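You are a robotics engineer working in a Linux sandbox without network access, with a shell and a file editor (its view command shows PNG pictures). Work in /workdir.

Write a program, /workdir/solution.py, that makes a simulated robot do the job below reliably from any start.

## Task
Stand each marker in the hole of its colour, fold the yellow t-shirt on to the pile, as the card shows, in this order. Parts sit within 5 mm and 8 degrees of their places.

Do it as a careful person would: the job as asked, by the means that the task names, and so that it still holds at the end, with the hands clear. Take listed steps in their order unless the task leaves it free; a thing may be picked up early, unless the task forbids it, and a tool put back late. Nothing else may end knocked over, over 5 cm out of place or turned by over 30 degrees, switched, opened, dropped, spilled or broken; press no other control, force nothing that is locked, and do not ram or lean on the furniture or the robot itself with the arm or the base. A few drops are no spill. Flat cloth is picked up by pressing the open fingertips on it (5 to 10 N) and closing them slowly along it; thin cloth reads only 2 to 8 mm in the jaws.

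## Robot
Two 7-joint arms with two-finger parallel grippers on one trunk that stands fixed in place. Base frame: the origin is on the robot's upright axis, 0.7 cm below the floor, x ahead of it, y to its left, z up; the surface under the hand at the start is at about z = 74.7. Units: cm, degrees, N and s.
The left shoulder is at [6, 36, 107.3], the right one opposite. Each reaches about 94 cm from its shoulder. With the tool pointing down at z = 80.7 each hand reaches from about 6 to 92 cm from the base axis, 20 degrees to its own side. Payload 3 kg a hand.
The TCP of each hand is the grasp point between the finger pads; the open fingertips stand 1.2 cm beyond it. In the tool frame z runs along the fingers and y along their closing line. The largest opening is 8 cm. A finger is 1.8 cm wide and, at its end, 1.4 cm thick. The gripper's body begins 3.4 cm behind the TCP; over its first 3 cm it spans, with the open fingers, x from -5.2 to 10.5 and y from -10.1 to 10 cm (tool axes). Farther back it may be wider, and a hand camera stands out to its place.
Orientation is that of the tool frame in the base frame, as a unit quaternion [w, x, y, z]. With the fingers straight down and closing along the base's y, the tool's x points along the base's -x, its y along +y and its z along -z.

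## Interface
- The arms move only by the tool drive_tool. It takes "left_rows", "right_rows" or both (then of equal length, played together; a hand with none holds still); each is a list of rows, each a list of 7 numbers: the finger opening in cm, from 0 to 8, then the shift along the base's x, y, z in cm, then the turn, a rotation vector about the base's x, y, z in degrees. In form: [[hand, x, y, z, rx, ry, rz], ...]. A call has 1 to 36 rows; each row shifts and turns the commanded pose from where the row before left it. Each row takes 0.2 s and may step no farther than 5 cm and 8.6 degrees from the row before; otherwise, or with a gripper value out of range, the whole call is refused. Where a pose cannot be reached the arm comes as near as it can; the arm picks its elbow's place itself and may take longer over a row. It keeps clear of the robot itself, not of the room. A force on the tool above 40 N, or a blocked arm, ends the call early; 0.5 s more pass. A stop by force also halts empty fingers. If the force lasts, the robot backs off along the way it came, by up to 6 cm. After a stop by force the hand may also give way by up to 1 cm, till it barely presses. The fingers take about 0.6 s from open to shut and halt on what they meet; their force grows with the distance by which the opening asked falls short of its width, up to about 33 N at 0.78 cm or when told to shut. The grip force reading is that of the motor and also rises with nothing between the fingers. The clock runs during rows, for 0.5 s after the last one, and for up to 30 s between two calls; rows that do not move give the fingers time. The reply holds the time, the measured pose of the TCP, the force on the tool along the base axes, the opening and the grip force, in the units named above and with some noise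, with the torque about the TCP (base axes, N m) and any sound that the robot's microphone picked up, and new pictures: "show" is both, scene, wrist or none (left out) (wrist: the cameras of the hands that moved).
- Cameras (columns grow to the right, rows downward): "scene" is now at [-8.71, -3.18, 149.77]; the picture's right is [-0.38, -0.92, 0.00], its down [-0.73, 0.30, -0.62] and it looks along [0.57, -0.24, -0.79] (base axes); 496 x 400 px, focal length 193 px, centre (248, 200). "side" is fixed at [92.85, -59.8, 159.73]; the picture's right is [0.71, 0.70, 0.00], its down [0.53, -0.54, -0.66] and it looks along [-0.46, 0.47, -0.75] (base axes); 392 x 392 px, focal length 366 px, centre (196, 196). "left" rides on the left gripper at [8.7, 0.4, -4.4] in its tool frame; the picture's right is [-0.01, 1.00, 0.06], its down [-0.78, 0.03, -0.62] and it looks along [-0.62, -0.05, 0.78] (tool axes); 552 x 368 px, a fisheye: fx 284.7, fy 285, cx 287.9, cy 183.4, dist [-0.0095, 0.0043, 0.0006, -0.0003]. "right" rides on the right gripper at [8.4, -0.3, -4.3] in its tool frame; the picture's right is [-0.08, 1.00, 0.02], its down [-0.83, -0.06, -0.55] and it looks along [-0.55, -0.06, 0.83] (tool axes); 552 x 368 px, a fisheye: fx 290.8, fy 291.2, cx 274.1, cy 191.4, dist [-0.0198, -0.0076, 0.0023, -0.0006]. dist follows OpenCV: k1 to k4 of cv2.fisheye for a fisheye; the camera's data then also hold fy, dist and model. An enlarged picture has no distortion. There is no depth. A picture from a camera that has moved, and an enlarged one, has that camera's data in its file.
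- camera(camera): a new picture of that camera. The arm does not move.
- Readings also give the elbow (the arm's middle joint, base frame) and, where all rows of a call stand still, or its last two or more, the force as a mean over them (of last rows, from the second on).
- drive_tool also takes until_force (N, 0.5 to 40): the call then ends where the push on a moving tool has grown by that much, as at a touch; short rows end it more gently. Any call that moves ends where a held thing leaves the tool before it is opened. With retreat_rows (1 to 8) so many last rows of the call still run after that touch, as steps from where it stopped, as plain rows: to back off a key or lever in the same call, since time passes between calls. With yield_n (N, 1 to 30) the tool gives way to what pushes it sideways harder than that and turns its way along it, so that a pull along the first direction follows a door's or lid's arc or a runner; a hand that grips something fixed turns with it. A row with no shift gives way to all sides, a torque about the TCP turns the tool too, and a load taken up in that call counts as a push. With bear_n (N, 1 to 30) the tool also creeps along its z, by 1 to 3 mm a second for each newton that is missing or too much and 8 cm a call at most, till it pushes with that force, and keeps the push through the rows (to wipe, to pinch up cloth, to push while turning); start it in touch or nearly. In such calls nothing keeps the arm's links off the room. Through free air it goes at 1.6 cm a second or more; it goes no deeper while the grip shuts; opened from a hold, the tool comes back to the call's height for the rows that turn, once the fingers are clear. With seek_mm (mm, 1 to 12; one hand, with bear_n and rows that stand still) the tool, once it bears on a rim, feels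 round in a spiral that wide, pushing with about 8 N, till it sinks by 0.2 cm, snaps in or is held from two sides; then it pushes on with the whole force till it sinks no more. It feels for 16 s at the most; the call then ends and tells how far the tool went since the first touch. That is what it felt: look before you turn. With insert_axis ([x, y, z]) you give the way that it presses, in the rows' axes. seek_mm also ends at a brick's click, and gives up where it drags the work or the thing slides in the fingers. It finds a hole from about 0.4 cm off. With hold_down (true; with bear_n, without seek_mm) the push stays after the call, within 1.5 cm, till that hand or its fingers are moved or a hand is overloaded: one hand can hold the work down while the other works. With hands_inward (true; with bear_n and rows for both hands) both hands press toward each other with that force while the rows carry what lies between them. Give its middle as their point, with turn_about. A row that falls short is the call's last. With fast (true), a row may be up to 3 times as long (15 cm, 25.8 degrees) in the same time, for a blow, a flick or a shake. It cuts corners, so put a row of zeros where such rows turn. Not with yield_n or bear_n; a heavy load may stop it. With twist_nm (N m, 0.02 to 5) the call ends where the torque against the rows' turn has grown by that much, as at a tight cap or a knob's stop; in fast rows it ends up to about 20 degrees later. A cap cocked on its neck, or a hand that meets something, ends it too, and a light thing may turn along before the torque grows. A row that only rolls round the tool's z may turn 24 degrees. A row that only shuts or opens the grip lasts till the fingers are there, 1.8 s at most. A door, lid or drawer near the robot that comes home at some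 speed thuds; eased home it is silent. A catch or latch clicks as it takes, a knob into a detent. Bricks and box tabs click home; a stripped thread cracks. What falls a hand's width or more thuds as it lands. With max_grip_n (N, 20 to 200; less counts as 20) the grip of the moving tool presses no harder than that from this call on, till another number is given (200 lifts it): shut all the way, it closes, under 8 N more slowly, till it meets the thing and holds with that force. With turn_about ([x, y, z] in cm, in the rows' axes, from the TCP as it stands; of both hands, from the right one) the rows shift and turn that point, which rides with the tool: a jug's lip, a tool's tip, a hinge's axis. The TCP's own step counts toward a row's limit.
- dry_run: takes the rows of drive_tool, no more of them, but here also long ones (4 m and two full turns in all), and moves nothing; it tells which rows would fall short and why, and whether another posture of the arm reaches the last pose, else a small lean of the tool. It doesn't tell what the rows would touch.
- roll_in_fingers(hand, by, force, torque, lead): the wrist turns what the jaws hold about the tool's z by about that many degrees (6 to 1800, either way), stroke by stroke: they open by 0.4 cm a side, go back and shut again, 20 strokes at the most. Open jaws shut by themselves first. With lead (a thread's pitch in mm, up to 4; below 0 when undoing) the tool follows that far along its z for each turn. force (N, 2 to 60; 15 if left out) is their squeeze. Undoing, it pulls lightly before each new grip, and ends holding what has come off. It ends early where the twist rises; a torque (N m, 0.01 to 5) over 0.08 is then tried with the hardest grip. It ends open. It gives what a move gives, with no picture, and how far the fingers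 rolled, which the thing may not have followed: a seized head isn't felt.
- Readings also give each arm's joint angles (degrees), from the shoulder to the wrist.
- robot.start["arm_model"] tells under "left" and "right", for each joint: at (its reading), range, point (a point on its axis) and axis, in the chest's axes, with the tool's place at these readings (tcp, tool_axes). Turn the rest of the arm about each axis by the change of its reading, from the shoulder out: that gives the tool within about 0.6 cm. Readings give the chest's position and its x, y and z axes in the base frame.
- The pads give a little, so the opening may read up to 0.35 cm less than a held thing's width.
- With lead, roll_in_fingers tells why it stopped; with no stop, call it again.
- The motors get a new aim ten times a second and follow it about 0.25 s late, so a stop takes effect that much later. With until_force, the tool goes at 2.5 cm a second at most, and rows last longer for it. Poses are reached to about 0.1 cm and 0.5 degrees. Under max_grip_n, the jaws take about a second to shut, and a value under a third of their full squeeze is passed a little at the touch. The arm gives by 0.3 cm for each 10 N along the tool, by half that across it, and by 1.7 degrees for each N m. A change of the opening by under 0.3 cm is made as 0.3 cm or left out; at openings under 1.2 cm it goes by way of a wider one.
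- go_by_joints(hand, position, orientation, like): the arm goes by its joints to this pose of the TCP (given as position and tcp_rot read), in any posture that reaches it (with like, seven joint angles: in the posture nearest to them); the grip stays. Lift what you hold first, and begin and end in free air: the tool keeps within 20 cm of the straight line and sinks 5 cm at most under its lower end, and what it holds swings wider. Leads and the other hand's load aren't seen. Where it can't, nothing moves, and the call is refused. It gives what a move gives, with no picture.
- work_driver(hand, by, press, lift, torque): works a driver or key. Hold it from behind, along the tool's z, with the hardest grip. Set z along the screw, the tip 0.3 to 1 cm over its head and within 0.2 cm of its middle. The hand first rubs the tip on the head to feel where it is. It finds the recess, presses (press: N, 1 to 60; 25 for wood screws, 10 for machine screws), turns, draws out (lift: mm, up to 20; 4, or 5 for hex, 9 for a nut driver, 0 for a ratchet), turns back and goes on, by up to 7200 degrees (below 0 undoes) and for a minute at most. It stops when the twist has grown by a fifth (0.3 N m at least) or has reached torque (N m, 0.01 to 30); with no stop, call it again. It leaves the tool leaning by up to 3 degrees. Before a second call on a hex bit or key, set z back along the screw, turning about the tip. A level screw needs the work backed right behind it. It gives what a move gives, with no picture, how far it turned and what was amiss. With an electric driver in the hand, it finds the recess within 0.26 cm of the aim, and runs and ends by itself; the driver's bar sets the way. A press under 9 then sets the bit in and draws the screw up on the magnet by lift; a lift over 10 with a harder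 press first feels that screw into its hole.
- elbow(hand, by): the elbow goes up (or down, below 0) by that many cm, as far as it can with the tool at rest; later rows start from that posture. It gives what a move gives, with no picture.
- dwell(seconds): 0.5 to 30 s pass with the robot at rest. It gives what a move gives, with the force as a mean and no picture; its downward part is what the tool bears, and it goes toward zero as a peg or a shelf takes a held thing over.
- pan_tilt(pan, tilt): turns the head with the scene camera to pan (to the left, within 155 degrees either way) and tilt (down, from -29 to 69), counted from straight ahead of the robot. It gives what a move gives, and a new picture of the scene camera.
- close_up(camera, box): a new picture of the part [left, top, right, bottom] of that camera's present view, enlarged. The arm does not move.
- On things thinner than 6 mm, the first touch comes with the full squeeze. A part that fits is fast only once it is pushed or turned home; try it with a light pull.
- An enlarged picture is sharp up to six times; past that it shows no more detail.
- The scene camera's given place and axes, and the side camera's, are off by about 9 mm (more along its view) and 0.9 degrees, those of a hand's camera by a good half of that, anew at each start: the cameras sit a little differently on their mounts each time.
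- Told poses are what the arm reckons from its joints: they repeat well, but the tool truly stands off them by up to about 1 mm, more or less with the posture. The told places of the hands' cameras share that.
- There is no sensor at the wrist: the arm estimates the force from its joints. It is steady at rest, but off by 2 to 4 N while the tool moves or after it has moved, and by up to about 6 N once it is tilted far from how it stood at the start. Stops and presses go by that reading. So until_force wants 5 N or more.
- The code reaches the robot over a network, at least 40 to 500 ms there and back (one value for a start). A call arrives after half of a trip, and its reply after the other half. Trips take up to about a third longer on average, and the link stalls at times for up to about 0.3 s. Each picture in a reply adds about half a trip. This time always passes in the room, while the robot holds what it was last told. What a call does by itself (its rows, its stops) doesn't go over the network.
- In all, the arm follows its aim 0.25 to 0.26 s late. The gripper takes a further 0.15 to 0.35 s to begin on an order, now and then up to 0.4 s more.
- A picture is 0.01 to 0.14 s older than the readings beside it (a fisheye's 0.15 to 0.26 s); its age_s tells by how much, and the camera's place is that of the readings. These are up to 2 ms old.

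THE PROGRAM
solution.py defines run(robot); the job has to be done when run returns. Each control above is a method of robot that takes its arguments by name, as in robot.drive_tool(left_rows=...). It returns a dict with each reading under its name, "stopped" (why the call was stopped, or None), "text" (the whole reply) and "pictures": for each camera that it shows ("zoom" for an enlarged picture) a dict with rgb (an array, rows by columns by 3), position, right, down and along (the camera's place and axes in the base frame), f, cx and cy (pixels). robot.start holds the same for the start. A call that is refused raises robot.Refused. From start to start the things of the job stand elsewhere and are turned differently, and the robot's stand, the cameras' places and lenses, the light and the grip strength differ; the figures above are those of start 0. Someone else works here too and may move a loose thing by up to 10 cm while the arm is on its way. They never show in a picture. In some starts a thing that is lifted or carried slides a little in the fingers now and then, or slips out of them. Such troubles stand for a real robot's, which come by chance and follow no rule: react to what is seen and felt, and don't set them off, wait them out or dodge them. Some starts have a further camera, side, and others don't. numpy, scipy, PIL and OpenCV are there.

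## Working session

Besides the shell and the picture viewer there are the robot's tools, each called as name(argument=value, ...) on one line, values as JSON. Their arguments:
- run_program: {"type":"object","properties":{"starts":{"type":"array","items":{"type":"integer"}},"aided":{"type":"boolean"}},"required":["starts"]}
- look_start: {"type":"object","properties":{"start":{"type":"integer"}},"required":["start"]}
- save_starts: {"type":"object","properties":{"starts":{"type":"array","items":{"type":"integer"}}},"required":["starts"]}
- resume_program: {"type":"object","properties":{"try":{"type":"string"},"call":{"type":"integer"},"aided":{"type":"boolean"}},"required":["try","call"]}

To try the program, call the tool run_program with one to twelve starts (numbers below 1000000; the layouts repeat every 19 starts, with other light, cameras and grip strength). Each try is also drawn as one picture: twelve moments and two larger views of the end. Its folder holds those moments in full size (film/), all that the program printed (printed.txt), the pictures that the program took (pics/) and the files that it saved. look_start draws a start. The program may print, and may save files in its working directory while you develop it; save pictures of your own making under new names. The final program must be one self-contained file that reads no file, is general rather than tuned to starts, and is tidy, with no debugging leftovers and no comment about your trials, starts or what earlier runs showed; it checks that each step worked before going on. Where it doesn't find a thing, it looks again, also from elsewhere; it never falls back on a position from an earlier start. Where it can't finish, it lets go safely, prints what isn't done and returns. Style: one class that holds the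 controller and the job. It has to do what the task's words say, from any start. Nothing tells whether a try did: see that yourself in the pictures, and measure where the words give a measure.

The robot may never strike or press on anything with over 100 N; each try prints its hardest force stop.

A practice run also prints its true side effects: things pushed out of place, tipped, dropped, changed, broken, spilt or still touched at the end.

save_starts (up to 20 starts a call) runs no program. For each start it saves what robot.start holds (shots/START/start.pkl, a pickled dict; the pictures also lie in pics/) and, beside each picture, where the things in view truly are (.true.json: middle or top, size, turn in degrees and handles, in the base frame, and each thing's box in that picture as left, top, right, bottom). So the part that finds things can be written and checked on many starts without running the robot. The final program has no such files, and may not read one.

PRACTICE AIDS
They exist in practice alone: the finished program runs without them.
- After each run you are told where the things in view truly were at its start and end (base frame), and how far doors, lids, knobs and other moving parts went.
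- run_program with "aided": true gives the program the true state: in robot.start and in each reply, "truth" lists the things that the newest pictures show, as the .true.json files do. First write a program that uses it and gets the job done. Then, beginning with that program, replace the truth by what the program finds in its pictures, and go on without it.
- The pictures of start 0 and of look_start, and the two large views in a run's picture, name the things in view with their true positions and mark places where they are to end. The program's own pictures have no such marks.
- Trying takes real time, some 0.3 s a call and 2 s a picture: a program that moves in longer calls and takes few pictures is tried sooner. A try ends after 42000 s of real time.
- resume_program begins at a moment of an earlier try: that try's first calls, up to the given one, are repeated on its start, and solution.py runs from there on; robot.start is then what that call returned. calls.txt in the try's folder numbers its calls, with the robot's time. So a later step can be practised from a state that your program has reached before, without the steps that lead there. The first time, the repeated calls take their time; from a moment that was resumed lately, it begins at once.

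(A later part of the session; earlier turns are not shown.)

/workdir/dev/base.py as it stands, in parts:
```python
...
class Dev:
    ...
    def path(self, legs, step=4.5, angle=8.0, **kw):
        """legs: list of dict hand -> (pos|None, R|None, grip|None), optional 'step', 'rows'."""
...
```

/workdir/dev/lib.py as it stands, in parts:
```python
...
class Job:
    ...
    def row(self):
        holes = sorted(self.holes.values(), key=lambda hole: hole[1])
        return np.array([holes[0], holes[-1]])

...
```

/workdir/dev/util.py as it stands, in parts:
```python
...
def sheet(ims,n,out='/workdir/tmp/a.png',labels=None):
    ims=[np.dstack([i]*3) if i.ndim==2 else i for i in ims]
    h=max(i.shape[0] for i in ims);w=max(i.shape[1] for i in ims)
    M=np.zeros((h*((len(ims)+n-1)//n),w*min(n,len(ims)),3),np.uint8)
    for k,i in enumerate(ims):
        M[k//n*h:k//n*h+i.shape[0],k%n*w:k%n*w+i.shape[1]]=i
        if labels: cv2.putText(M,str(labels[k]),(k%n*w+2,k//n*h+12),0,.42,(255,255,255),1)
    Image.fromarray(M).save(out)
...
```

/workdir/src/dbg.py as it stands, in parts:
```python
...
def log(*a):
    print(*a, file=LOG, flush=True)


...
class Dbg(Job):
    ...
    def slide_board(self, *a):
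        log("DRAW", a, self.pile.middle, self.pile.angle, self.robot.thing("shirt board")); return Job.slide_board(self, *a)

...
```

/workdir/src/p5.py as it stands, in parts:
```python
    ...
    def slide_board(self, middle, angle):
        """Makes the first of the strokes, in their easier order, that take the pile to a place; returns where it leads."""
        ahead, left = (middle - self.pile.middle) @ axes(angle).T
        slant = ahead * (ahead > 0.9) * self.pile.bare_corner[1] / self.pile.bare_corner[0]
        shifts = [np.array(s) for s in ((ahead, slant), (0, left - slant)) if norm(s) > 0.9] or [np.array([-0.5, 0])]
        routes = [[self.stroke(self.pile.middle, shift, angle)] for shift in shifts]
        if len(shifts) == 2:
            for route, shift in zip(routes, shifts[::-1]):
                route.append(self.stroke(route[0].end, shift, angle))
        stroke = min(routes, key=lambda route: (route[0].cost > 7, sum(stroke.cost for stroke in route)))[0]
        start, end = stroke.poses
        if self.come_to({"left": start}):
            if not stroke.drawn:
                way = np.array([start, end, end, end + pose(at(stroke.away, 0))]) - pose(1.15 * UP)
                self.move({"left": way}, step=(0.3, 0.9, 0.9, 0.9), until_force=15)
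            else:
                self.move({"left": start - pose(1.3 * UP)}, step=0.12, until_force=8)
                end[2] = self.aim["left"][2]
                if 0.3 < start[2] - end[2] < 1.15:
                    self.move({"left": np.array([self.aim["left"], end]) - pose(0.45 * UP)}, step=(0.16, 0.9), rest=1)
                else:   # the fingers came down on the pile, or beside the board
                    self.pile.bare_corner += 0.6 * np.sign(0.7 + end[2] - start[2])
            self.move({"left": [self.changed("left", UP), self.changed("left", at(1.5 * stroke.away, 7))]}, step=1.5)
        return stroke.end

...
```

```bash
cd /workdir; cat > sl.sh <<'E'
#!/bin/bash
grep -E "^DRAW|^SLID|^   stroke|slide_board<slide_board.*gap0|40 N|Error" $1/log.txt | grep -v TEXT | sed -E "s/np.float64//g; s/array//g; s/([0-9]\.[0-9])[0-9]+/\1/g; s/\{'name.*//; s/t=.*slide_pile//; s/q\[.*\] //; s/stopped in row.*force on the tool//; s/  +/ /g" | cut -c1-130
E
chmod +x sl.sh; for s in 119 121 105 112; do echo == $s; ./sl.sh runs/045_start$s | grep -v stroke; done; echo; ./sl.sh runs/045_start111 | head -50
```

```text
== 119
DRAW (([48.6, 43.7]), 45.6) [48.6 54.5] 33.6 
DRAW (([48.6, 43.7]), 45.6) [54.6 49.7] 47.6 
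SLID None (([48.6, 43.7]), 45.6) [48.9 43.8] 47.6 
DRAW (([48.6, 54.5]), 33.6) [49.0 43.7] 46.9 
#48 l[49.5, 58.4, 75.3] F[0.7, -0.1, -0.1] gap0.0 STOP changed by as much as was asked; the commanded pose now lies on the row's l
#49 l[54.6, 65.2, 75.2] F[-5.1, -5.2, 12.1] gap0.0 
#50 l[55.8, 66.1, 81.8] F[0.4, -1.3, -3.4] gap0.0 
DRAW (([48.6, 54.5]), 33.6) [49.7 51.1] 29.6 
#54 l[54.4, 65.0, 75.3] F[-0.1, -0.5, 1.6] gap0.0 STOP changed by as much as was asked; the commanded pose now lies on the row's l
#55 l[53.9, 66.6, 75.2] F[-1.3, -3.7, 11.0] gap0.0 
#56 l[55.0, 67.4, 81.7] F[0.1, -1.2, -1.0] gap0.0 
DRAW (([48.6, 54.5]), 33.6) [49.9 52.1] 33.6 
SLID None (([48.6, 54.5]), 33.6) [48.2 54.0] 35.6 
DRAW (([47.8, 46.7]), 19.6) [48.2 54.0] 36.0 
DRAW (([47.8, 46.7]), 19.6) [45.5 52.6 ] 25.6 
SLID None (([47.8, 46.7]), 19.6) [47.7 46.6 ] 21.6 
DRAW (([48.6, 54.5]), 33.6) [47.6 46.5] 21.8 
#83 l[54.6, 59.8, 75.2] F[-0.6, -0.2, 1.6] gap0.0 STOP changed by as much as was asked; the commanded pose now lies on the row's l
#84 l[53.4, 67.9, 75.2] F[-0.5, -1.9, 9.3] gap0.0 
#85 l[54.6, 68.6, 81.8] F[-0.2, -2.2, 0.0] gap0.0 
DRAW (([48.6, 54.5]), 33.6) [49.9 53.0] 35.6 
SLID None (([48.6, 54.5]), 33.6) [49.0 54.9 ] 31.6 
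== 121
DRAW (([40.6, 32.3]), 36.6) [42.3 43.0] 24.6 
DRAW (([40.6, 32.3]), 36.6) [36.5 37.9] 38.6 
SLID None (([40.6, 32.3]), 36.6) [40.9 32.4] 38.6 
DRAW (([42.3, 43.0]), 24.6) [40.9 32.4] 38.6 
#57 t=103.9 real=97 drive_tool come_to<slide_board<slide_board l[44.5, 46.8, 104.4] F[0.0, 0.1, -1.0] gap0.0 
#60 l[44.3, 46.9, 76.5] F[0.5, 1.5, 1.2] gap0.0 STOP changed by as much as was asked; the commanded pose now lies on the row's lin
#61 l[51.2, 51.9, 76.4] F[-4.0, -2.5, 14.0] gap0.0 
#62 l[52.5, 52.6, 83.0] F[0.8, 0.4, -1.9] gap0.0 
DRAW (([42.3, 43.0]), 24.6) [43.6 38.8] 22.6 
SLID None (([42.3, 43.0]), 24.6) [42.4 43.4] 18.6 
DRAW (([40.3 , 35.5]), 10.6) [42.5 43.6] 18.4 
DRAW (([40.3 , 35.5]), 10.6) [44.7 35.9] 16.6 
SLID None (([40.3 , 35.5]), 10.6) [40.6 35.0] 10.6 
DRAW (([42.3, 43.0]), 24.6) [40.6 35.0] 12.0 
#89 l[50.6, 46.4, 76.5] F[0.9, 0.8, -0.1] gap0.0 STOP passed its limit at 40 N (the readings are from after the stop); the command
#90 l[50.7, 53.3, 76.4] F[-1.9, -4.2, 11.0] gap0.0 
#91 l[51.9, 54.0, 83.0] F[0.6, 1.2, -1.4] gap0.0 
DRAW (([42.3, 43.0]), 24.6) [43.4 39.8] 24.6 
SLID None (([42.3, 43.0]), 24.6) [42.3 43.4] 20.6 
== 105
DRAW (([56.4, 19.9]), 44.0) [56.8 30.7] 32.0 
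DRAW (([56.4, 19.9]), 44.0) [62.3 25.8] 44.0 
SLID None (([56.4, 19.9]), 44.0) [56.8 20.3] 46.0 
DRAW (([56.8 , 30.7]), 32.0) [56.9 20.3] 45.0 
#47 l[59.4, 34.8, 75.4] F[1.1, 0.1, 1.6] gap0.0 STOP changed by as much as was asked; the commanded pose now lies on the row's lin
#48 l[65.0, 39.8, 75.4] F[-2.4, -3.4, 11.7] gap0.0 
#49 l[66.2, 40.6, 82.0] F[0.5, -1.0, -0.5] gap0.0 
DRAW (([56.8 , 30.7]), 32.0) [57.5 26.9] 26.0 
#53 l[64.4, 39.7, 75.4] F[1.5, -0.6, 1.1] gap0.0 STOP changed by as much as was asked; the commanded pose now lies on the row's li
#54 l[63.8, 41.8, 75.4] F[0.8, -4.2, 8.8] gap0.0 
#55 l[64.8, 42.7, 81.9] F[0.1, 0.4, 0.0] gap0.0 
DRAW (([56.8 , 30.7]), 32.0) [57.8 28.3] 28.0 
SLID None (([56.8 , 30.7]), 32.0) [55.6 30.3] 34.0 
DRAW (([55.7, 23.0]), 18.0) [55.6 30.2] 35.3 
DRAW (([55.7, 23.0]), 18.0) [53.3 28.2] 26.0 
SLID None (([55.7, 23.0]), 18.0) [54.5 22.7] 18.0 
DRAW (([56.8 , 30.7]), 32.0) [54.3 22.7] 17.9 
#82 l[62.9, 34.4, 75.5] F[0.2, 0.2, 0.1] gap0.0 STOP changed by as much as was asked; the commanded pose now lies on the row's lin
#83 l[63.1, 43.2, 75.4] F[1.3, -3.7, 11.0] gap0.0 
#84 l[64.1, 44.1, 81.9] F[0.8, -0.8, 0.0] gap0.0 
SLID None (([56.8 , 30.7]), 32.0) [57.4 29.7 ] 32.0 
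== 112
DRAW (([48.1, 51.8]), -11.1) [57.1 57.7] -23.1 
DRAW (([48.1, 51.8]), -11.1) [54.7 50.0] -19.1 
SLID None (([48.1, 51.8]), -11.1) [48.3 50.6] -9.1 
DRAW (([57.1, 57.7]), -23.1) [48.3 50.6 ] -8.9 
#48 l[62.2, 57.7, 75.3] F[-0.2, 2.0, 2.1] gap0.0 STOP changed by as much as was asked; the commanded pose now lies on the row's li
#49 l[69.9, 55.7, 75.3] F[-4.3, 2.6, 10.1] gap0.0 
#50 l[71.3, 55.0, 81.9] F[0.7, 2.3, 1.1] gap0.0 
DRAW (([57.1, 57.7]), -23.1) [53.7 53.6] -27.1 
DRAW (([57.1, 57.7]), -23.1) [54.6 57.6] -21.1 
#59 l[69.8, 61.9, 75.3] F[-0.1, 2.3, 1.3] gap0.0 STOP changed by as much as was asked; the commanded pose now lies on the row's li
#60 l[70.5, 61.8, 75.3] F[-4.0, 3.2, 10.2] gap0.0 
#61 l[70.6, 61.8, 75.3] F[-2.0, 3.1, 8.6] gap0.0 
#62 l[70.6, 61.8, 75.3] F[-2.0, 2.8, 7.2] gap0.0 
#63 l[70.6, 61.8, 75.3] F[-2.5, 3.6, 7.2] gap0.0 
#64 l[70.7, 61.7, 75.3] F[-3.9, 2.8, 11.0] gap0.0 
#65 l[71.6, 61.1, 80.7] F[0.9, 2.1, 0.7] gap0.0 
DRAW (([57.1, 57.7]), -23.1) [55.0 57.7] -21.1 
#69 l[70.1, 61.7, 75.3] F[-0.2, 0.6, 0.8] gap0.0 STOP changed by as much as was asked; the commanded pose now lies on the row's li
#70 l[70.4, 61.8, 75.3] F[-2.4, 2.4, 10.0] gap0.0 
#71 l[70.4, 61.8, 75.3] F[-2.5, 1.9, 14.8] gap0.0 
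#72 l[70.4, 61.7, 75.3] F[-2.8, 3.8, 14.6] gap0.0 
#73 l[70.5, 61.7, 75.3] F[-4.2, 4.1, 16.6] gap0.0 
#74 l[70.5, 61.7, 75.3] F[-3.3, 3.7, 15.7] gap0.0 
#75 l[71.5, 60.9, 81.4] F[0.5, 0.1, 0.7] gap0.0 
SLID None (([57.1, 57.7]), -23.1) [55.2 57.7] -23.1 
DRAW (([50.2, 54.2]), -37.1) [55.1 57.6] -22.2 
DRAW (([50.2, 54.2]), -37.1) [53.2 58.6] -29.1 
SLID None (([50.2, 54.2]), -37.1) [50.3 54.6 ] -35.1 
DRAW (([57.1, 57.7]), -23.1) [50.4 54.7] -35.5 
DRAW (([57.1, 57.7]), -23.1) [51.2 56.5] -29.1 
#103 l[66.5, 57.8, 75.3] F[-0.4, 1.9, 3.0] gap0.0 STOP changed by as much as was asked; the commanded pose now lies on the row's l
#104 l[71.3, 60.3, 75.3] F[-3.8, -1.5, 9.9] gap0.0 
#105 l[72.2, 59.8, 80.7] F[0.0, 0.3, 0.1] gap0.0 
SLID None (([57.1, 57.7]), -23.1) [55.7 57.8] -25.1 

DRAW (([48.4, 53.6]), -12.9) [57.7 59.2] -24.9 
 stroke (([57.7, 59.2]), ([-7.7, -0. ]), -12.9) 8.6 [ 71.9 52.6 77.1 -24.9 36. 0. 8. ]
 stroke (([57.7, 59.2]), ([ 0. , -7.5]), -12.9) 0.5 [ 62.9 70.4 77.0 -114.9 -20. 0. 8. ]
 stroke (([50.1, 61. ]), ([ 0. , -7.5]), -12.9) 0.0 [55.3 72.1 77.1 65.0 36. 0. 8. ]
 stroke (([56.0, 51.9]), ([-7.7, -0. ]), -12.9) 3.5 [ 70.2 45.3 77.1 -24.9 36. 0. 8. ]
DRAW (([48.4, 53.6]), -12.9) [57.7 51.3] -2.9 
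 stroke (([57.7, 51.3]), ([-9.5, -0. ]), -12.9) 10.8 [73.3 50.5 77.1 -2.9 36. 0. 8. ]
DRAW (([48.4, 53.6]), -12.9) [57.9 51.3] -2.9 
 stroke (([57.9, 51.3]), ([-9.6, -0. ]), -12.9) 11.1 [73.5 50.5 77.1 -2.9 36. 0. 8. ]
DRAW (([48.4, 53.6]), -12.9) [57.8 51.4] -4.9 
 stroke (([57.8 , 51.4]), ([-9.5, -0. ]), -12.9) 10.7 [73.3 50.0 77.1 -4.9 36. 0. 8. ]
DRAW (([48.4, 53.6]), -12.9) [57.9 51.4] -4.9 
 stroke (([57.9, 51.4]), ([-9.7, -0. ]), -12.9) 11.0 [73.5 50.0 77.1 -4.9 36. 0. 8. ]
DRAW (([48.4, 53.6]), -12.9) [57.8 51.5] -4.9 
 stroke (([57.8, 51.5]), ([-9.6, -0. ]), -12.9) 10.8 [73.4 50.1 77.1 -4.9 36. 0. 8. ]
DRAW (([48.4, 53.6]), -12.9) [57.9 51.4] -4.9 
 stroke (([57.9, 51.4]), ([-9.7, -0. ]), -12.9) 11.0 [73.5 50.0 77.1 -4.9 36. 0. 8. ]
DRAW (([48.4, 53.6]), -12.9) [57.8 51.4] -4.9 
 stroke (([57.8, 51.4]), ([-9.6, -0. ]), -12.9) 10.9 [73.4 50.0 77.1 -4.9 36. 0. 8. ]
SLID None (([48.4, 53.6]), -12.9) [57.7 51.4] -4.9 
DRAW (([57.7, 59.2]), -24.9) [57.9 51.3] -3.3 
 stroke (([57.9, 51.3]), ([-3.5, -0. ]), -24.9) 7.6 [73.1 50.4 77.1 -3.3 36. 0. 8. ]
 stroke (([57.9, 51.3]), ([0. , 7.0]), -24.9) 0.0 [ 57.2 39.1 77.1 -93.3 36. 0. 8. ]
 stroke (([54.7, 52.8]), ([0. , 7.0]), -24.9) 0.0 [ 54.0 40.6 77.1 -93.3 36. 0. 8. ]
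 stroke (([60.9, 57.7]), ([-3.5, -0. ]), -24.9) 16.9 [76.1 56.8 77.1 -3.3 36. 0. 8. ]
DRAW (([57.7, 59.2]), -24.9) [61.1 57.5] -22.9 
 stroke (([61.1, 57.5]), ([-3.8, -0. ]), -24.9) 13.2 [ 75.0 51.6 77.1 -22.9 36. 0. 8. ]
DRAW (([57.7, 59.2]), -24.9) [60.9 57.5] -22.9 
 stroke (([60.9, 57.5]), ([-3.6, -0. ]), -24.9) 12.8 [ 74.8 51.6 77.1 -22.9 36. 0. 8. ]
DRAW (([57.7, 59.2]), -24.9) [60.9 57.5] -22.9 
 stroke (([60.9 , 57.5]), ([-3.6, -0. ]), -24.9) 12.7 [ 74.8 51.5 77.1 -22.9 36. 0. 8. ]
DRAW (([57.7, 59.2]), -24.9) [60.8 57.4] -22.9 
 stroke (([60.8, 57.4]), ([-3.6, -0. ]), -24.9) 12.6 [ 74.8 51.5 77.1 -22.9 36. 0. 8. ]
DRAW (([57.7, 59.2]), -24.9) [60.8 57.4] -22.9 
 stroke (([60.8, 57.4]), ([-3.6, -0. ]), -24.9) 12.5 [ 74.8 51.5 77.1 -22.9 36. 0. 8. ]
DRAW (([57.7, 59.2]), -24.9) [60.9 57.5] -22.9 
 stroke (([60.9, 57.5]), ([-3.6, -0. ]), -24.9) 12.8 [ 74.9 51.6 77.1 -22.9 36. 0. 8. ]
DRAW (([57.7, 59.2]), -24.9) [60.9 57.5] -22.9 
 stroke (([60.9, 57.5]), ([-3.6, -0. ]), -24.9) 12.7 [ 74.8 51.6 77.1 -22.9 36. 0. 8. ]
SLID None (([57.7, 59.2]), -24.9) [60.9 57.4] -22.9 
DRAW (([50.6, 55.9]), -38.9) [61. 57.4] -23.1 
 stroke (([61. , 57.4]), ([-7.0, -0. ]), -38.9) 7.1 [ 74.8 51.5 77.1 -23.2 36. 0. 8. ]
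 stroke (([61. , 57.4]), ([ 0. , -7.6]), -38.9) 0.5 [ 65.8 68.8 77.0 -113.2 -20. 0. 8. ]
 stroke (([55.4, 61.9]), ([ 0. , -7.6]), -38.9) 0.5 [ 60.3 73.2 77.0 -113.2 -20. 0. 8. ]
 stroke (([56.1, 51.4]), ([-7.0, -0. ]), -38.9) 0.0 [ 70.0 45.5 77.1 -23.2 36. 0. 8. ]
DRAW (([50.6, 55.9]), -38.9) [55.9 52.0] -38.9 
 stroke (([55.9, 52.0]), ([-6.5, -0. ]), -38.9) 0.0 [ 67.6 42.5 77.1 -38.9 36. 0. 8. ]
SLID None (([50.6, 55.9]), -38.9) [50.4 55.6] -36.9 
DRAW (([57.7, 59.2]), -24.9) [50.4 55.5] -36.8 
 stroke (([50.4, 55.5]), ([5.0, 3.8]), -24.9) 6.1 [ 64.4 55.6 77.1 -36.8 36. 0. 0. ]
```

```bash
cd /workdir && sed -i 's/pose(0.45 \* UP)}, step=(0.16, 0.9)/pose(0.6 * UP)}, step=(0.2, 0.9)/' src/p5.py && grep -n "0.6 \* UP" src/p5.py; python3 - <<'E'
import sys,glob,os
sys.path.insert(0,'dev')
from util import *
for s in (126,):
    d=f'runs/042_start{s}'
    fs=sorted(glob.glob(d+'/pics/*.png'),key=lambda f:int(os.path.basename(f).split('_')[0]))
    print(len(fs),' '.join(os.path.basename(f)[:-4] for f in fs))
E
```

```text
185:                    self.move({"left": np.array([self.aim["left"], end]) - pose(0.6 * UP)}, step=(0.2, 0.9), rest=1)
138 000_scene 000_left 000_right 000_side 002_scene 003_zoom 004_zoom 006_left 007_right 010_left 011_right 013_left 014_right 017_left 018_right 020_left 021_right 024_zoom 031_zoom 032_zoom 033_zoom 036_right 051_zoom 052_zoom 055_right 069_zoom 070_zoom 073_right 083_zoom 085_zoom 095_zoom 096_zoom 098_right 108_zoom 110_zoom 120_zoom 121_zoom 124_right 134_zoom 136_zoom 146_zoom 148_left 150_left 153_zoom 154_zoom 159_zoom 161_zoom 172_zoom 184_zoom 189_zoom 191_zoom 201_zoom 213_zoom 218_zoom 225_zoom 230_zoom 235_zoom 241_zoom 247_zoom 257_zoom 263_zoom 268_zoom 276_zoom 285_right 295_right 306_left 308_left 310_left 322_left 326_left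 331_left 335_left 337_left 342_zoom 348_left 350_left 353_zoom 354_zoom 358_zoom 360_zoom 370_zoom 380_zoom 394_zoom 398_zoom 400_zoom 410_zoom 419_zoom 430_zoom 439_zoom 445_zoom 450_zoom 455_zoom 462_zoom 469_zoom 478_right 487_right 497_left 500_left 502_left 513_left 517_left 519_left 525_left 527_left 529_left 534_zoom 540_left 542_left 544_zoom 545_zoom 549_zoom 551_zoom 552_zoom 562_zoom 571_zoom 581_zoom 585_zoom 587_zoom 595_zoom 605_zoom 609_zoom 611_zoom 612_zoom 622_zoom 633_zoom 638_zoom 643_zoom 651_zoom 659_right 668_right 679_left 681_left 683_left 694_left 698_left 702_left 706_left 707_zoom
```

```bash
cd /workdir; python3 - <<'E'
import sys,glob,os
sys.path.insert(0,'dev')
from util import *
ims=[];lab=[]
for s in (126,127,121):
    d=f'runs/042_start{s}'
    fs=sorted(glob.glob(d+'/pics/*.png'),key=lambda f:int(os.path.basename(f).split('_')[0]))
    fs=[f for f in fs if int(os.path.basename(f).split('_')[0])>170]
    keep=[f for i,f in enumerate(fs[:-1]) if ('right' in f and 'right' not in fs[i+1]) or ('left' in f and ('right' in fs[i-1] or ('zoom' in fs[i+1] and 'left' in fs[i-2])))]
    for f in keep:
        im=np.array(Image.open(f).convert('RGB'))[0:300,110:450]
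        ims.append(cv2.resize(im,None,fx=.7,fy=.7,interpolation=cv2.INTER_AREA));lab.append(f'{s} '+os.path.basename(f)[:-4])
sheet(ims,6,labels=lab)
E
```

```text
(no output)
```

View /workdir/tmp/a.png

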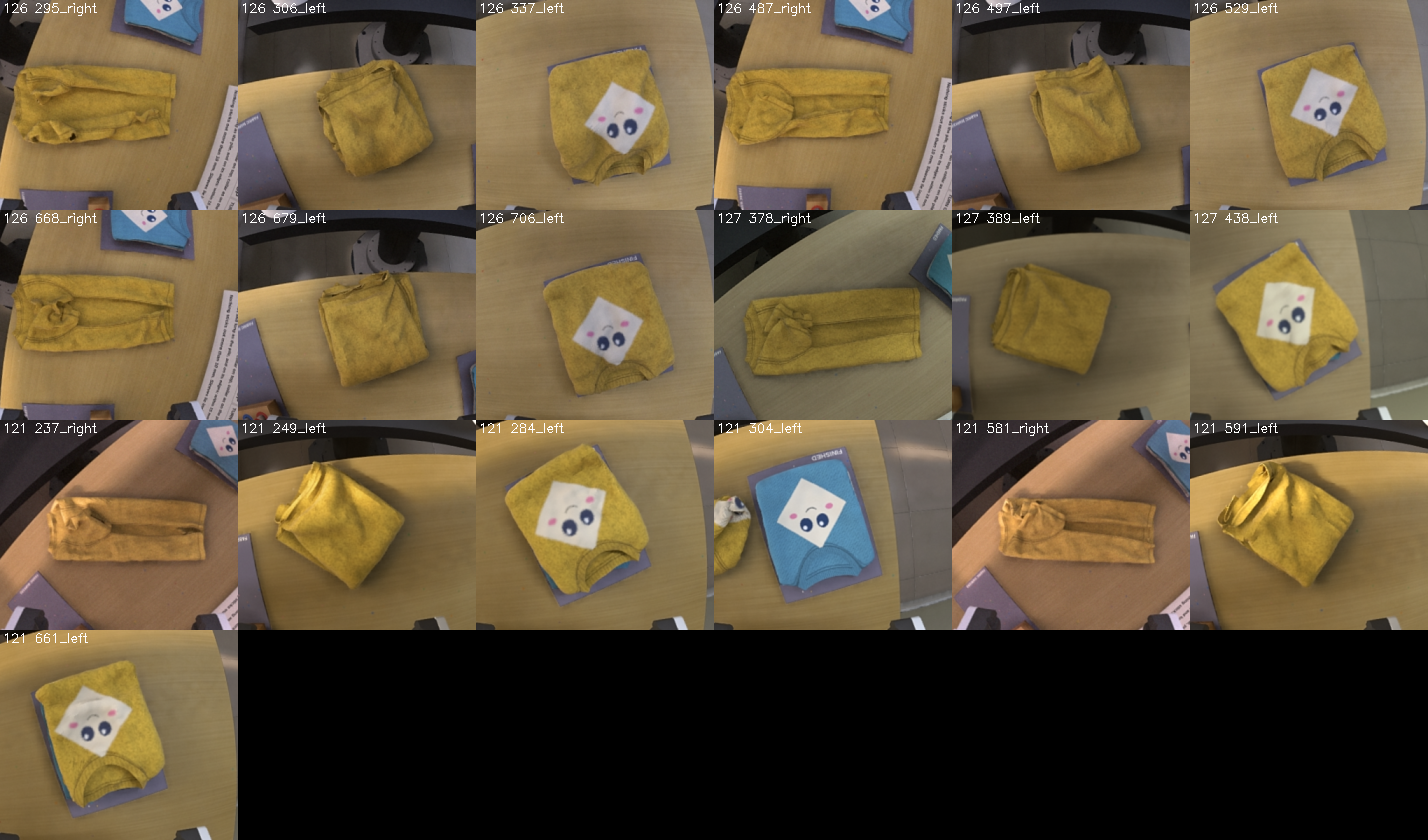

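```bash
cd /workdir && ./mk.sh </dev/null; cp dev/lib.py solution.py; cp solution.py final_046.py; cat src/p3.py; python3 - <<'E'
import ast,re
src=open('/workdir/solution.py').read(); t=ast.parse(src)
names=[n.name for n in ast.walk(t) if isinstance(n,ast.FunctionDef)]
print('unused',[n for n in names if len(re.findall(r'\b'+n+r'\b',src))<2])
defined=set(names)|set(re.findall(r'self\.(\w+)(?=[^=\n]*=[^=])',src))
print('undefined attrs',set(re.findall(r'self\.(\w+)',src))-defined)
print(len(src.splitlines()),max(map(len,src.splitlines())), 'open(' in src, 'truth' in src)
E
```

```text
    # ------------------------------------------------------------- markers

    def rings_in(self, cam, z, colours=COLOURS):
        """The middles of the coloured rings that a picture shows at the height z."""
        grid = level_plane(self.board_spot + [6, 0], z, (22, 22), 0.1)
        image = sample(cam, grid)
        radius = np.hypot(*np.mgrid[-24:25, -24:25]) * 0.1
        ring, hole, rim = (1.0 < radius) & (radius < 1.4), radius < 0.65, (1.95 < radius) & (radius < 2.4)
        kernel = ring / ring.sum() - hole / hole.sum() - rim / rim.sum()
        rings = {}
        for colour in colours:
            mask = colour_mask(image, colour)
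            score = cv2.filter2D(mask.astype(np.float32), -1, kernel)
            if score.max() > 0.4:
                mask &= norm(grid - grid.reshape(-1, 3)[score.argmax()]) < 2.2
                moments = cv2.moments(cv2.convexHull(np.argwhere(blobs(mask)[0]).astype(np.int32)))
                rings[colour] = grid_points(grid, np.array([moments["m01"], moments["m10"]]) / moments["m00"])
        return rings

    def find_holes(self):
        """Places the stand's holes from the survey's pictures."""
        cams = self.views["right"] + [self.head_picture_of(at(self.board_spot, self.table + 2), 21)]
        rings = [self.rings_in(cam, self.table + 4.8) for cam in cams]
        seen = np.array([[c in found for c in COLOURS] for found in rings], float)
        if seen.sum(0).min() < 2:
            raise RuntimeError("the stand's holes are not to be seen")
        pixels = [project(cam, [found.get(c, UP) for c in COLOURS]) for cam, found in zip(cams, rings)]
        holes, _ = triangulate(cams, pixels, seen)
        holes[:, 2] = np.clip(holes[:, 2].mean(), self.table + 4.2, self.table + 5.4)
        self.holes = dict(zip(COLOURS, holes))

    def stands(self, cam, colour):
        """Whether the marker is seen upright in its hole."""
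        hole = self.holes[colour]
        sideways = unit(np.cross(UP, hole - cam["position"]))
        mask = colour_mask(sample(cam, plane(hole + 5 * UP, UP, sideways, (2, 1.6), 0.1)), colour)
        return np.mean((mask.sum(1) > 3) & (mask.sum(1) < 23)) > 0.9

    def marker_in(self, cam, colour, centre, half):
        """The two ends of a marker that lies near centre, or None."""
        grid = level_plane(centre, self.table + 1.2, (half, half), max(0.08, half / 250))
        mask = colour_mask(sample(cam, grid), colour)
        hole = self.holes[colour]
        return bar_of(grid, mask & (norm(to_height(cam, grid, hole[2]) - hole) > 2.1))

    def look_at_stand(self):
        """Follows the stand if it has moved; returns the colours that do not stand in it, from left to right."""
        cam = self.head_picture_of(np.mean(list(self.holes.values()), 0), 18)
        for colour, ring in self.rings_in(cam, self.holes["red"][2]).items():
            if norm(ring - self.holes[colour]) > 0.3 and not self.stands(cam, colour):
                self.holes[colour] = ring
        return sorted((c for c in COLOURS if not self.stands(cam, c)), key=lambda c: -self.holes[c][1])

    def look_at_markers(self):
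        """Returns the ends of the markers that do not stand yet (None if not found)."""
        self.park("right")
        lying = dict.fromkeys(self.look_at_stand())
        for half in (32, 55):
            if any(ends is None for ends in lying.values()):
                cam = self.head_picture_of(at(self.board_spot, self.table), half)
                for colour in [c for c in lying if lying[c] is None]:
                    lying[colour] = self.marker_in(cam, colour, self.board_spot, half)
        for shift, yaw in (((14, 0), 150), ((-8, -8), 0), ((0, 16), 60), ((0, -24), 60)):
            if any(ends is None for ends in lying.values()):
                spot = at(self.board_spot + shift, self.table)
                self.travel({"right": self.viewpoint(spot, 38, yaw, 20)}, rest=3)
                cam = self.hand_picture("right")
                for colour in [c for c in lying if lying[c] is None]:
                    lying[colour] = self.marker_in(cam, colour, spot, 28)
        return lying

    def handy(self, ends, others):
        """Whether the leaning hand has the room and the reach to take this marker near its cap."""
        yaw = bearing(ends[1] - ends[0])
        grasp = ends[1, :2] - 2.3 * heading(yaw)
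        along, across = ((np.array(list(self.holes.values()))[:, :2] - grasp) @ axes(yaw).T).T
        stretch = stretch_of("right", at(grasp, self.table + 12), tool_axes([yaw, MARKER_TILT, 0])[:, 2])
        return (not np.any((along > -15) & (along < 20) & (np.abs(across) < 13.8))
                and abs(yaw) < 125 and 26 < stretch < 67 and self.leeway(grasp, others) > 3.9)

    def leeway(self, point, others):
        return min([norm(np.linspace(*ends, 25)[:, :2] - point).min() for ends in others] + [50])

    def from_stand(self, point):
        """The level direction that leads away from the stand, or zero for a point that is clear of it."""
        offsets = point[:2] - np.linspace(*self.row(), 25)[:, :2]
        return at(unit(offsets[norm(offsets).argmin()]) * (norm(offsets).min() < 9), 0)

    def straddle(self, grasp):
        """Lowers the fingers round a marker; where one lands on the stand, they roll the marker away from it."""
        for _ in range(4):
            if self.move({"right": grasp}, step=0.3, until_force=8):
                return
            away = 0.9 * self.from_stand(grasp) * (self.aim["right"][2] > grasp[2] + 0.25)
            self.move({"right": [self.changed("right", 0.15 * UP), self.changed("right", away + 0.15 * UP)]}, step=0.3)
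            if not away.any():
                return
            grasp = grasp + pose(away)

    def take_marker(self, colour, ends, tilt, others):
        """Takes a lying marker: near its cap if the hand leans, else near its middle.

        Returns its ends as they lay, or None if it is not in the hand.
        """
        grasp = None
        for _ in range(5):
            cap = unit((ends[1] - ends[0])[:2])
            if tilt:
                point, yaw = ends[1, :2] - 2.0 * cap, bearing(cap)
            else:
                points = [ends.mean(0)[:2] + s * cap for s in (0, 1, -1, 2, -2)]
                point = max(points, key=lambda p: min(self.leeway(p, others), self.leeway(p, [self.row()]) - 2.2, 3.8))
                yaw = near(bearing(cap), 10 if grasp is None else grasp[3], 180)
            raised = grid_values(self.map_grid, self.board, point + box_points((-1.5, 1.5), (-1.5, 1.5)))
            floor = self.table + 0.6 * (raised.max() > 0.5)
            new = pose(at(point, floor + (1.55 if tilt else 1.4)), yaw, tilt, grip=2.6)
            if grasp is not None and norm(new[:2] - grasp[:2]) < 1.0 and abs(new[3] - grasp[3]) < 8:
                break
            hover = new + pose(at(-(2.0 if tilt else -2.0) * heading(yaw), 9), grip=5.4)
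            if not self.travel({"right": hover}, rest=2):
                return None
            grasp = new
            cam = self.hand_picture("right")
            ends = self.marker_in(cam, colour, ends.mean(0), 16)
            if ends is None:
                return None
            ends = to_height(cam, ends, floor + 0.75)
        else:
            return None
        above = new + pose(2.6 * UP)
        self.move({"right": self.changed("right", grip=new[6])}, rest=2)
        if self.move({"right": [new + pose(6 * UP), above]}, step=2.5, rest=1) and self.trim({"right": above}):
            self.straddle(new)
        if self.aim["right"][2] > new[2] + 0.65:
            return None
        self.move({"right": self.changed("right", grip=0)}, step=0.4, rest=3)
        self.taken_at = self.aim["right"].copy()
        if 1.0 < self.gap("right") < 2.0:
            self.move({"right": self.changed("right", 3 * UP)}, step=1.5)
        if 1.0 < self.gap("right") < 2.0:
            return ends
        self.move({"right": [self.changed("right", grip=2.8), self.changed("right", 5 * UP, grip=2.8)]}, step=1)
        return None

    def free_place(self, others):
        """Where on the bare table a marker would lie handy: its middle and its way."""
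        grid = self.map_grid
        bare = signed_distance(self.bare, 0.4)
        low = signed_distance(morph(self.bare | (self.board > 0), cv2.MORPH_CLOSE, 4)
                              | (grid[..., 0] < 36), 0.4)
        spots = box_points((38, 66), (self.board_spot[1] - 40, self.board_spot[1] + 25), 1.5)
        for spot in spots[np.argsort(norm(spots - self.board_spot + [4, 10]))]:
            for way in (0, -30, 30, -60, 60, -90):
                frame = axes(way)
                ends = spot + np.outer([-6, 6], frame[0])
                if (grid_values(grid, bare, np.linspace(*ends, 7)).min() > 3.5
                        and grid_values(grid, low, spot + box_points((2, 13), (-11, 11), 2) @ frame).min() > 0
                        and min(self.leeway(p, others) for p in np.linspace(*ends, 7)) > 4.8
                        and all(self.handy(ends + slack, others) for slack in box_points((-1, 1), (-1, 1), 3))):
                    return spot, way
        raise RuntimeError("there is no free place to lay a marker down")

    def shift_marker(self, colour, ends, others):
        """Lays a marker where the leaning hand can take it."""
        spot, way = self.free_place(others)
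        ends = self.take_marker(colour, ends, 0, others)
        if ends is None:
            return
        cap = unit((ends[1] - ends[0])[:2])
        point = spot + heading(way) * ((self.taken_at[:2] - ends.mean(0)[:2]) @ cap)
        yaw = near(self.taken_at[3] + way - bearing(cap), bearing(point - [6, -36]) + 45)
        away = 4 * self.from_stand(self.taken_at)
        height = self.table + (17 if self.standing else 8.5)
        down = pose(at(point, self.table + 1.5), yaw)
        if self.move({"right": [self.changed("right", z=height), self.changed("right", away, z=height),
                                pose(at(point, height), yaw), down + pose(UP)]}, step=3):
            self.move({"right": down}, step=0.4, until_force=8)
        self.move({"right": self.changed("right", grip=3)}, step=0.7, rest=2)

    def row(self):
        holes = sorted(self.holes.values(), key=lambda hole: hole[1])
        return np.array([holes[0], holes[-1]])

    def stand_angle(self):
        return bearing(self.row()[1] - self.row()[0]) - 90

    def marker_in_hand(self, colour):
        """The held marker's foot and its upward axis, in the tool frame."""
        hand = self.measured("right")
        tool = tool_axes(hand[3:6])
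        cam = self.head_picture_of(hand[:3] - 4 * UP, 11)
        upward = unit(UP - tool[2, 1] * tool[:, 1])
        grid = plane(hand[:3] - 7.5 * upward, upward, np.cross(upward, tool[:, 1]), (5.5, 7), 0.06)
        parts = [grid[b] for b in blobs(colour_mask(sample(cam, grid), colour), 300)[:3]]
        if not parts:
            return None
        points = np.concatenate(parts)
        middle = points.mean(0)
        axis = np.linalg.svd(points - middle, full_matrices=False)[2][0]
        axis *= np.sign(axis[2])
        low, high = np.percentile((points - middle) @ axis, [0.2, 99.8])
        shaft = points[np.abs((points - middle) @ axis - (low + high) / 2) < (high - low) / 2 - 1.0]
        if high - low < 5 or len(shaft) < 200:
            return None
        sideways = np.cross(axis, tool[:, 1])
        slope, offset = np.polyfit((shaft - middle) @ axis, (shaft - middle) @ sideways, 1)
        sight = unit(middle - cam["position"])
        low += 0.5 * abs(sight @ axis) / np.sqrt(1 - (sight @ axis) ** 2)
        foot = middle + low * axis + (offset + slope * low) * sideways
        return (foot - hand[:3]) @ tool, unit(axis + slope * sideways) @ tool

    def feel_into_hole(self, entry, depth):
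        """Lowers the marker; where its foot meets the rim, tries again a little to each side."""
        offsets = [radius * heading(entry[3] + turn + half) for radius, turns in ((0.28, (0, 60, 120)), (0.55, (0, 30, 150, 90)))
                   for turn in turns for half in (0, 180)]
        for offset in [(0, 0)] + offsets:
            over = entry + pose(at(offset, 0.7))
            self.move({"right": [self.changed("right", z=over[2]), over]}, step=1.5, rest=1)
            if not self.trim({"right": over}, 0.09) or self.gap("right") < 0.9:
                return False
            self.move({"right": entry + pose(at(offset, -depth))}, step=0.3, until_force=6)
            if entry[2] - self.measured("right")[2] > 0.9:
                return True
        return False

    def insert_marker(self, colour):
        """Turns the held marker upright, lowers it into its hole and lets go."""
        def shown(height):
            hole = self.holes[colour]
            return pose(hole + [3, -2.5, height], bearing(hole - shoulder("right")) + 95, MARKER_TILT - 90)

        for _ in range(2):
            self.move({"right": self.changed("right", z=max(self.aim["right"][2], self.table + 26))}, step=3.5, skips=0)
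            if not self.unwind("right", shown(25)):
                self.move({"right": [self.changed("right", yaw=shown(25)[3]), shown(25)]}, step=3.5)
            self.look_at_stand()
            self.move({"right": [shown(22), shown(13.5)]}, step=3, rest=2)
            held = self.marker_in_hand(colour) if self.gap("right") > 0.9 else None
            if held is None:
                break
            (foot, axis), hole = held, self.holes[colour]
            tilt = float(np.clip(-np.degrees(np.arctan2(-axis[0], -axis[2])), -75, -30))
            for yaw in self.stand_angle() + np.arange(135, 80, -5):
                tool = tool_axes([yaw, tilt, 0])
                if stretch_of("right", hole - tool @ foot, tool[:, 2]) < 68:
                    break
            if (tool @ axis)[2] < 0.995 or -(tool @ foot)[2] < 6.5:
                break
            entry = pose(hole - tool @ foot, yaw, tilt)
            self.move({"right": [entry + pose(3 * UP), entry + pose(UP)]}, step=1.5)
            lowest = entry[2] + (HAND_SHAPE @ tool[2]).min()
            if self.feel_into_hole(entry, min(2.8, lowest - self.table - 1.3)):
                self.move({"right": self.changed("right", grip=3.0)}, step=0.5, rest=3)
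                back = at(-2.2 * heading(yaw), 1.5)
                self.move({"right": [self.changed("right", back), self.changed("right", back + 14 * UP)]}, step=2.5)
                return
        self.lay_marker_down()

    def lay_marker_down(self):
        """Puts a marker that did not go in back on the table."""
        if self.aim["right"][6] == 0 and self.gap("right") > 0.9:
            spot, way = self.free_place(self.lying_about)
            down = pose(at(spot + 4 * heading(way), self.table + 1.6), way, MARKER_TILT)
            self.travel({"right": down + pose(6 * UP)}, clear=24)
            self.move({"right": down}, step=0.5, until_force=6)
        self.move({"right": self.changed("right", grip=3)}, step=0.7, rest=2)

    def stand_markers(self):
        """Fills the holes from left to right; the hand then never meets a standing marker."""
        for _ in range(14):
            lying = self.look_at_markers()
            self.standing = len(COLOURS) - len(lying)
            found = {c: ends for c, ends in lying.items() if ends is not None}
            if not found:
                break
            others = {c: [ends for k, ends in found.items() if k != c] for c in found}
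            awkward = [c for c in found if not self.handy(found[c], [])]
            colour = min(awkward, key=lambda c: self.leeway(found[c].mean(0)[:2], [self.row()]),
                         default=next(iter(found)))
            self.lying_about = others[colour]
            if not self.handy(found[colour], others[colour]):
                self.shift_marker(colour, found[colour], others[colour])
            elif self.take_marker(colour, found[colour], MARKER_TILT, others[colour]) is not None:
                self.insert_marker(colour)
        else:
            lying = self.look_at_markers()
        return [f"the {colour} marker does not stand in its hole" for colour in lying]
unused ['__init__']
undefined attrs set()
1969 138 False False
```

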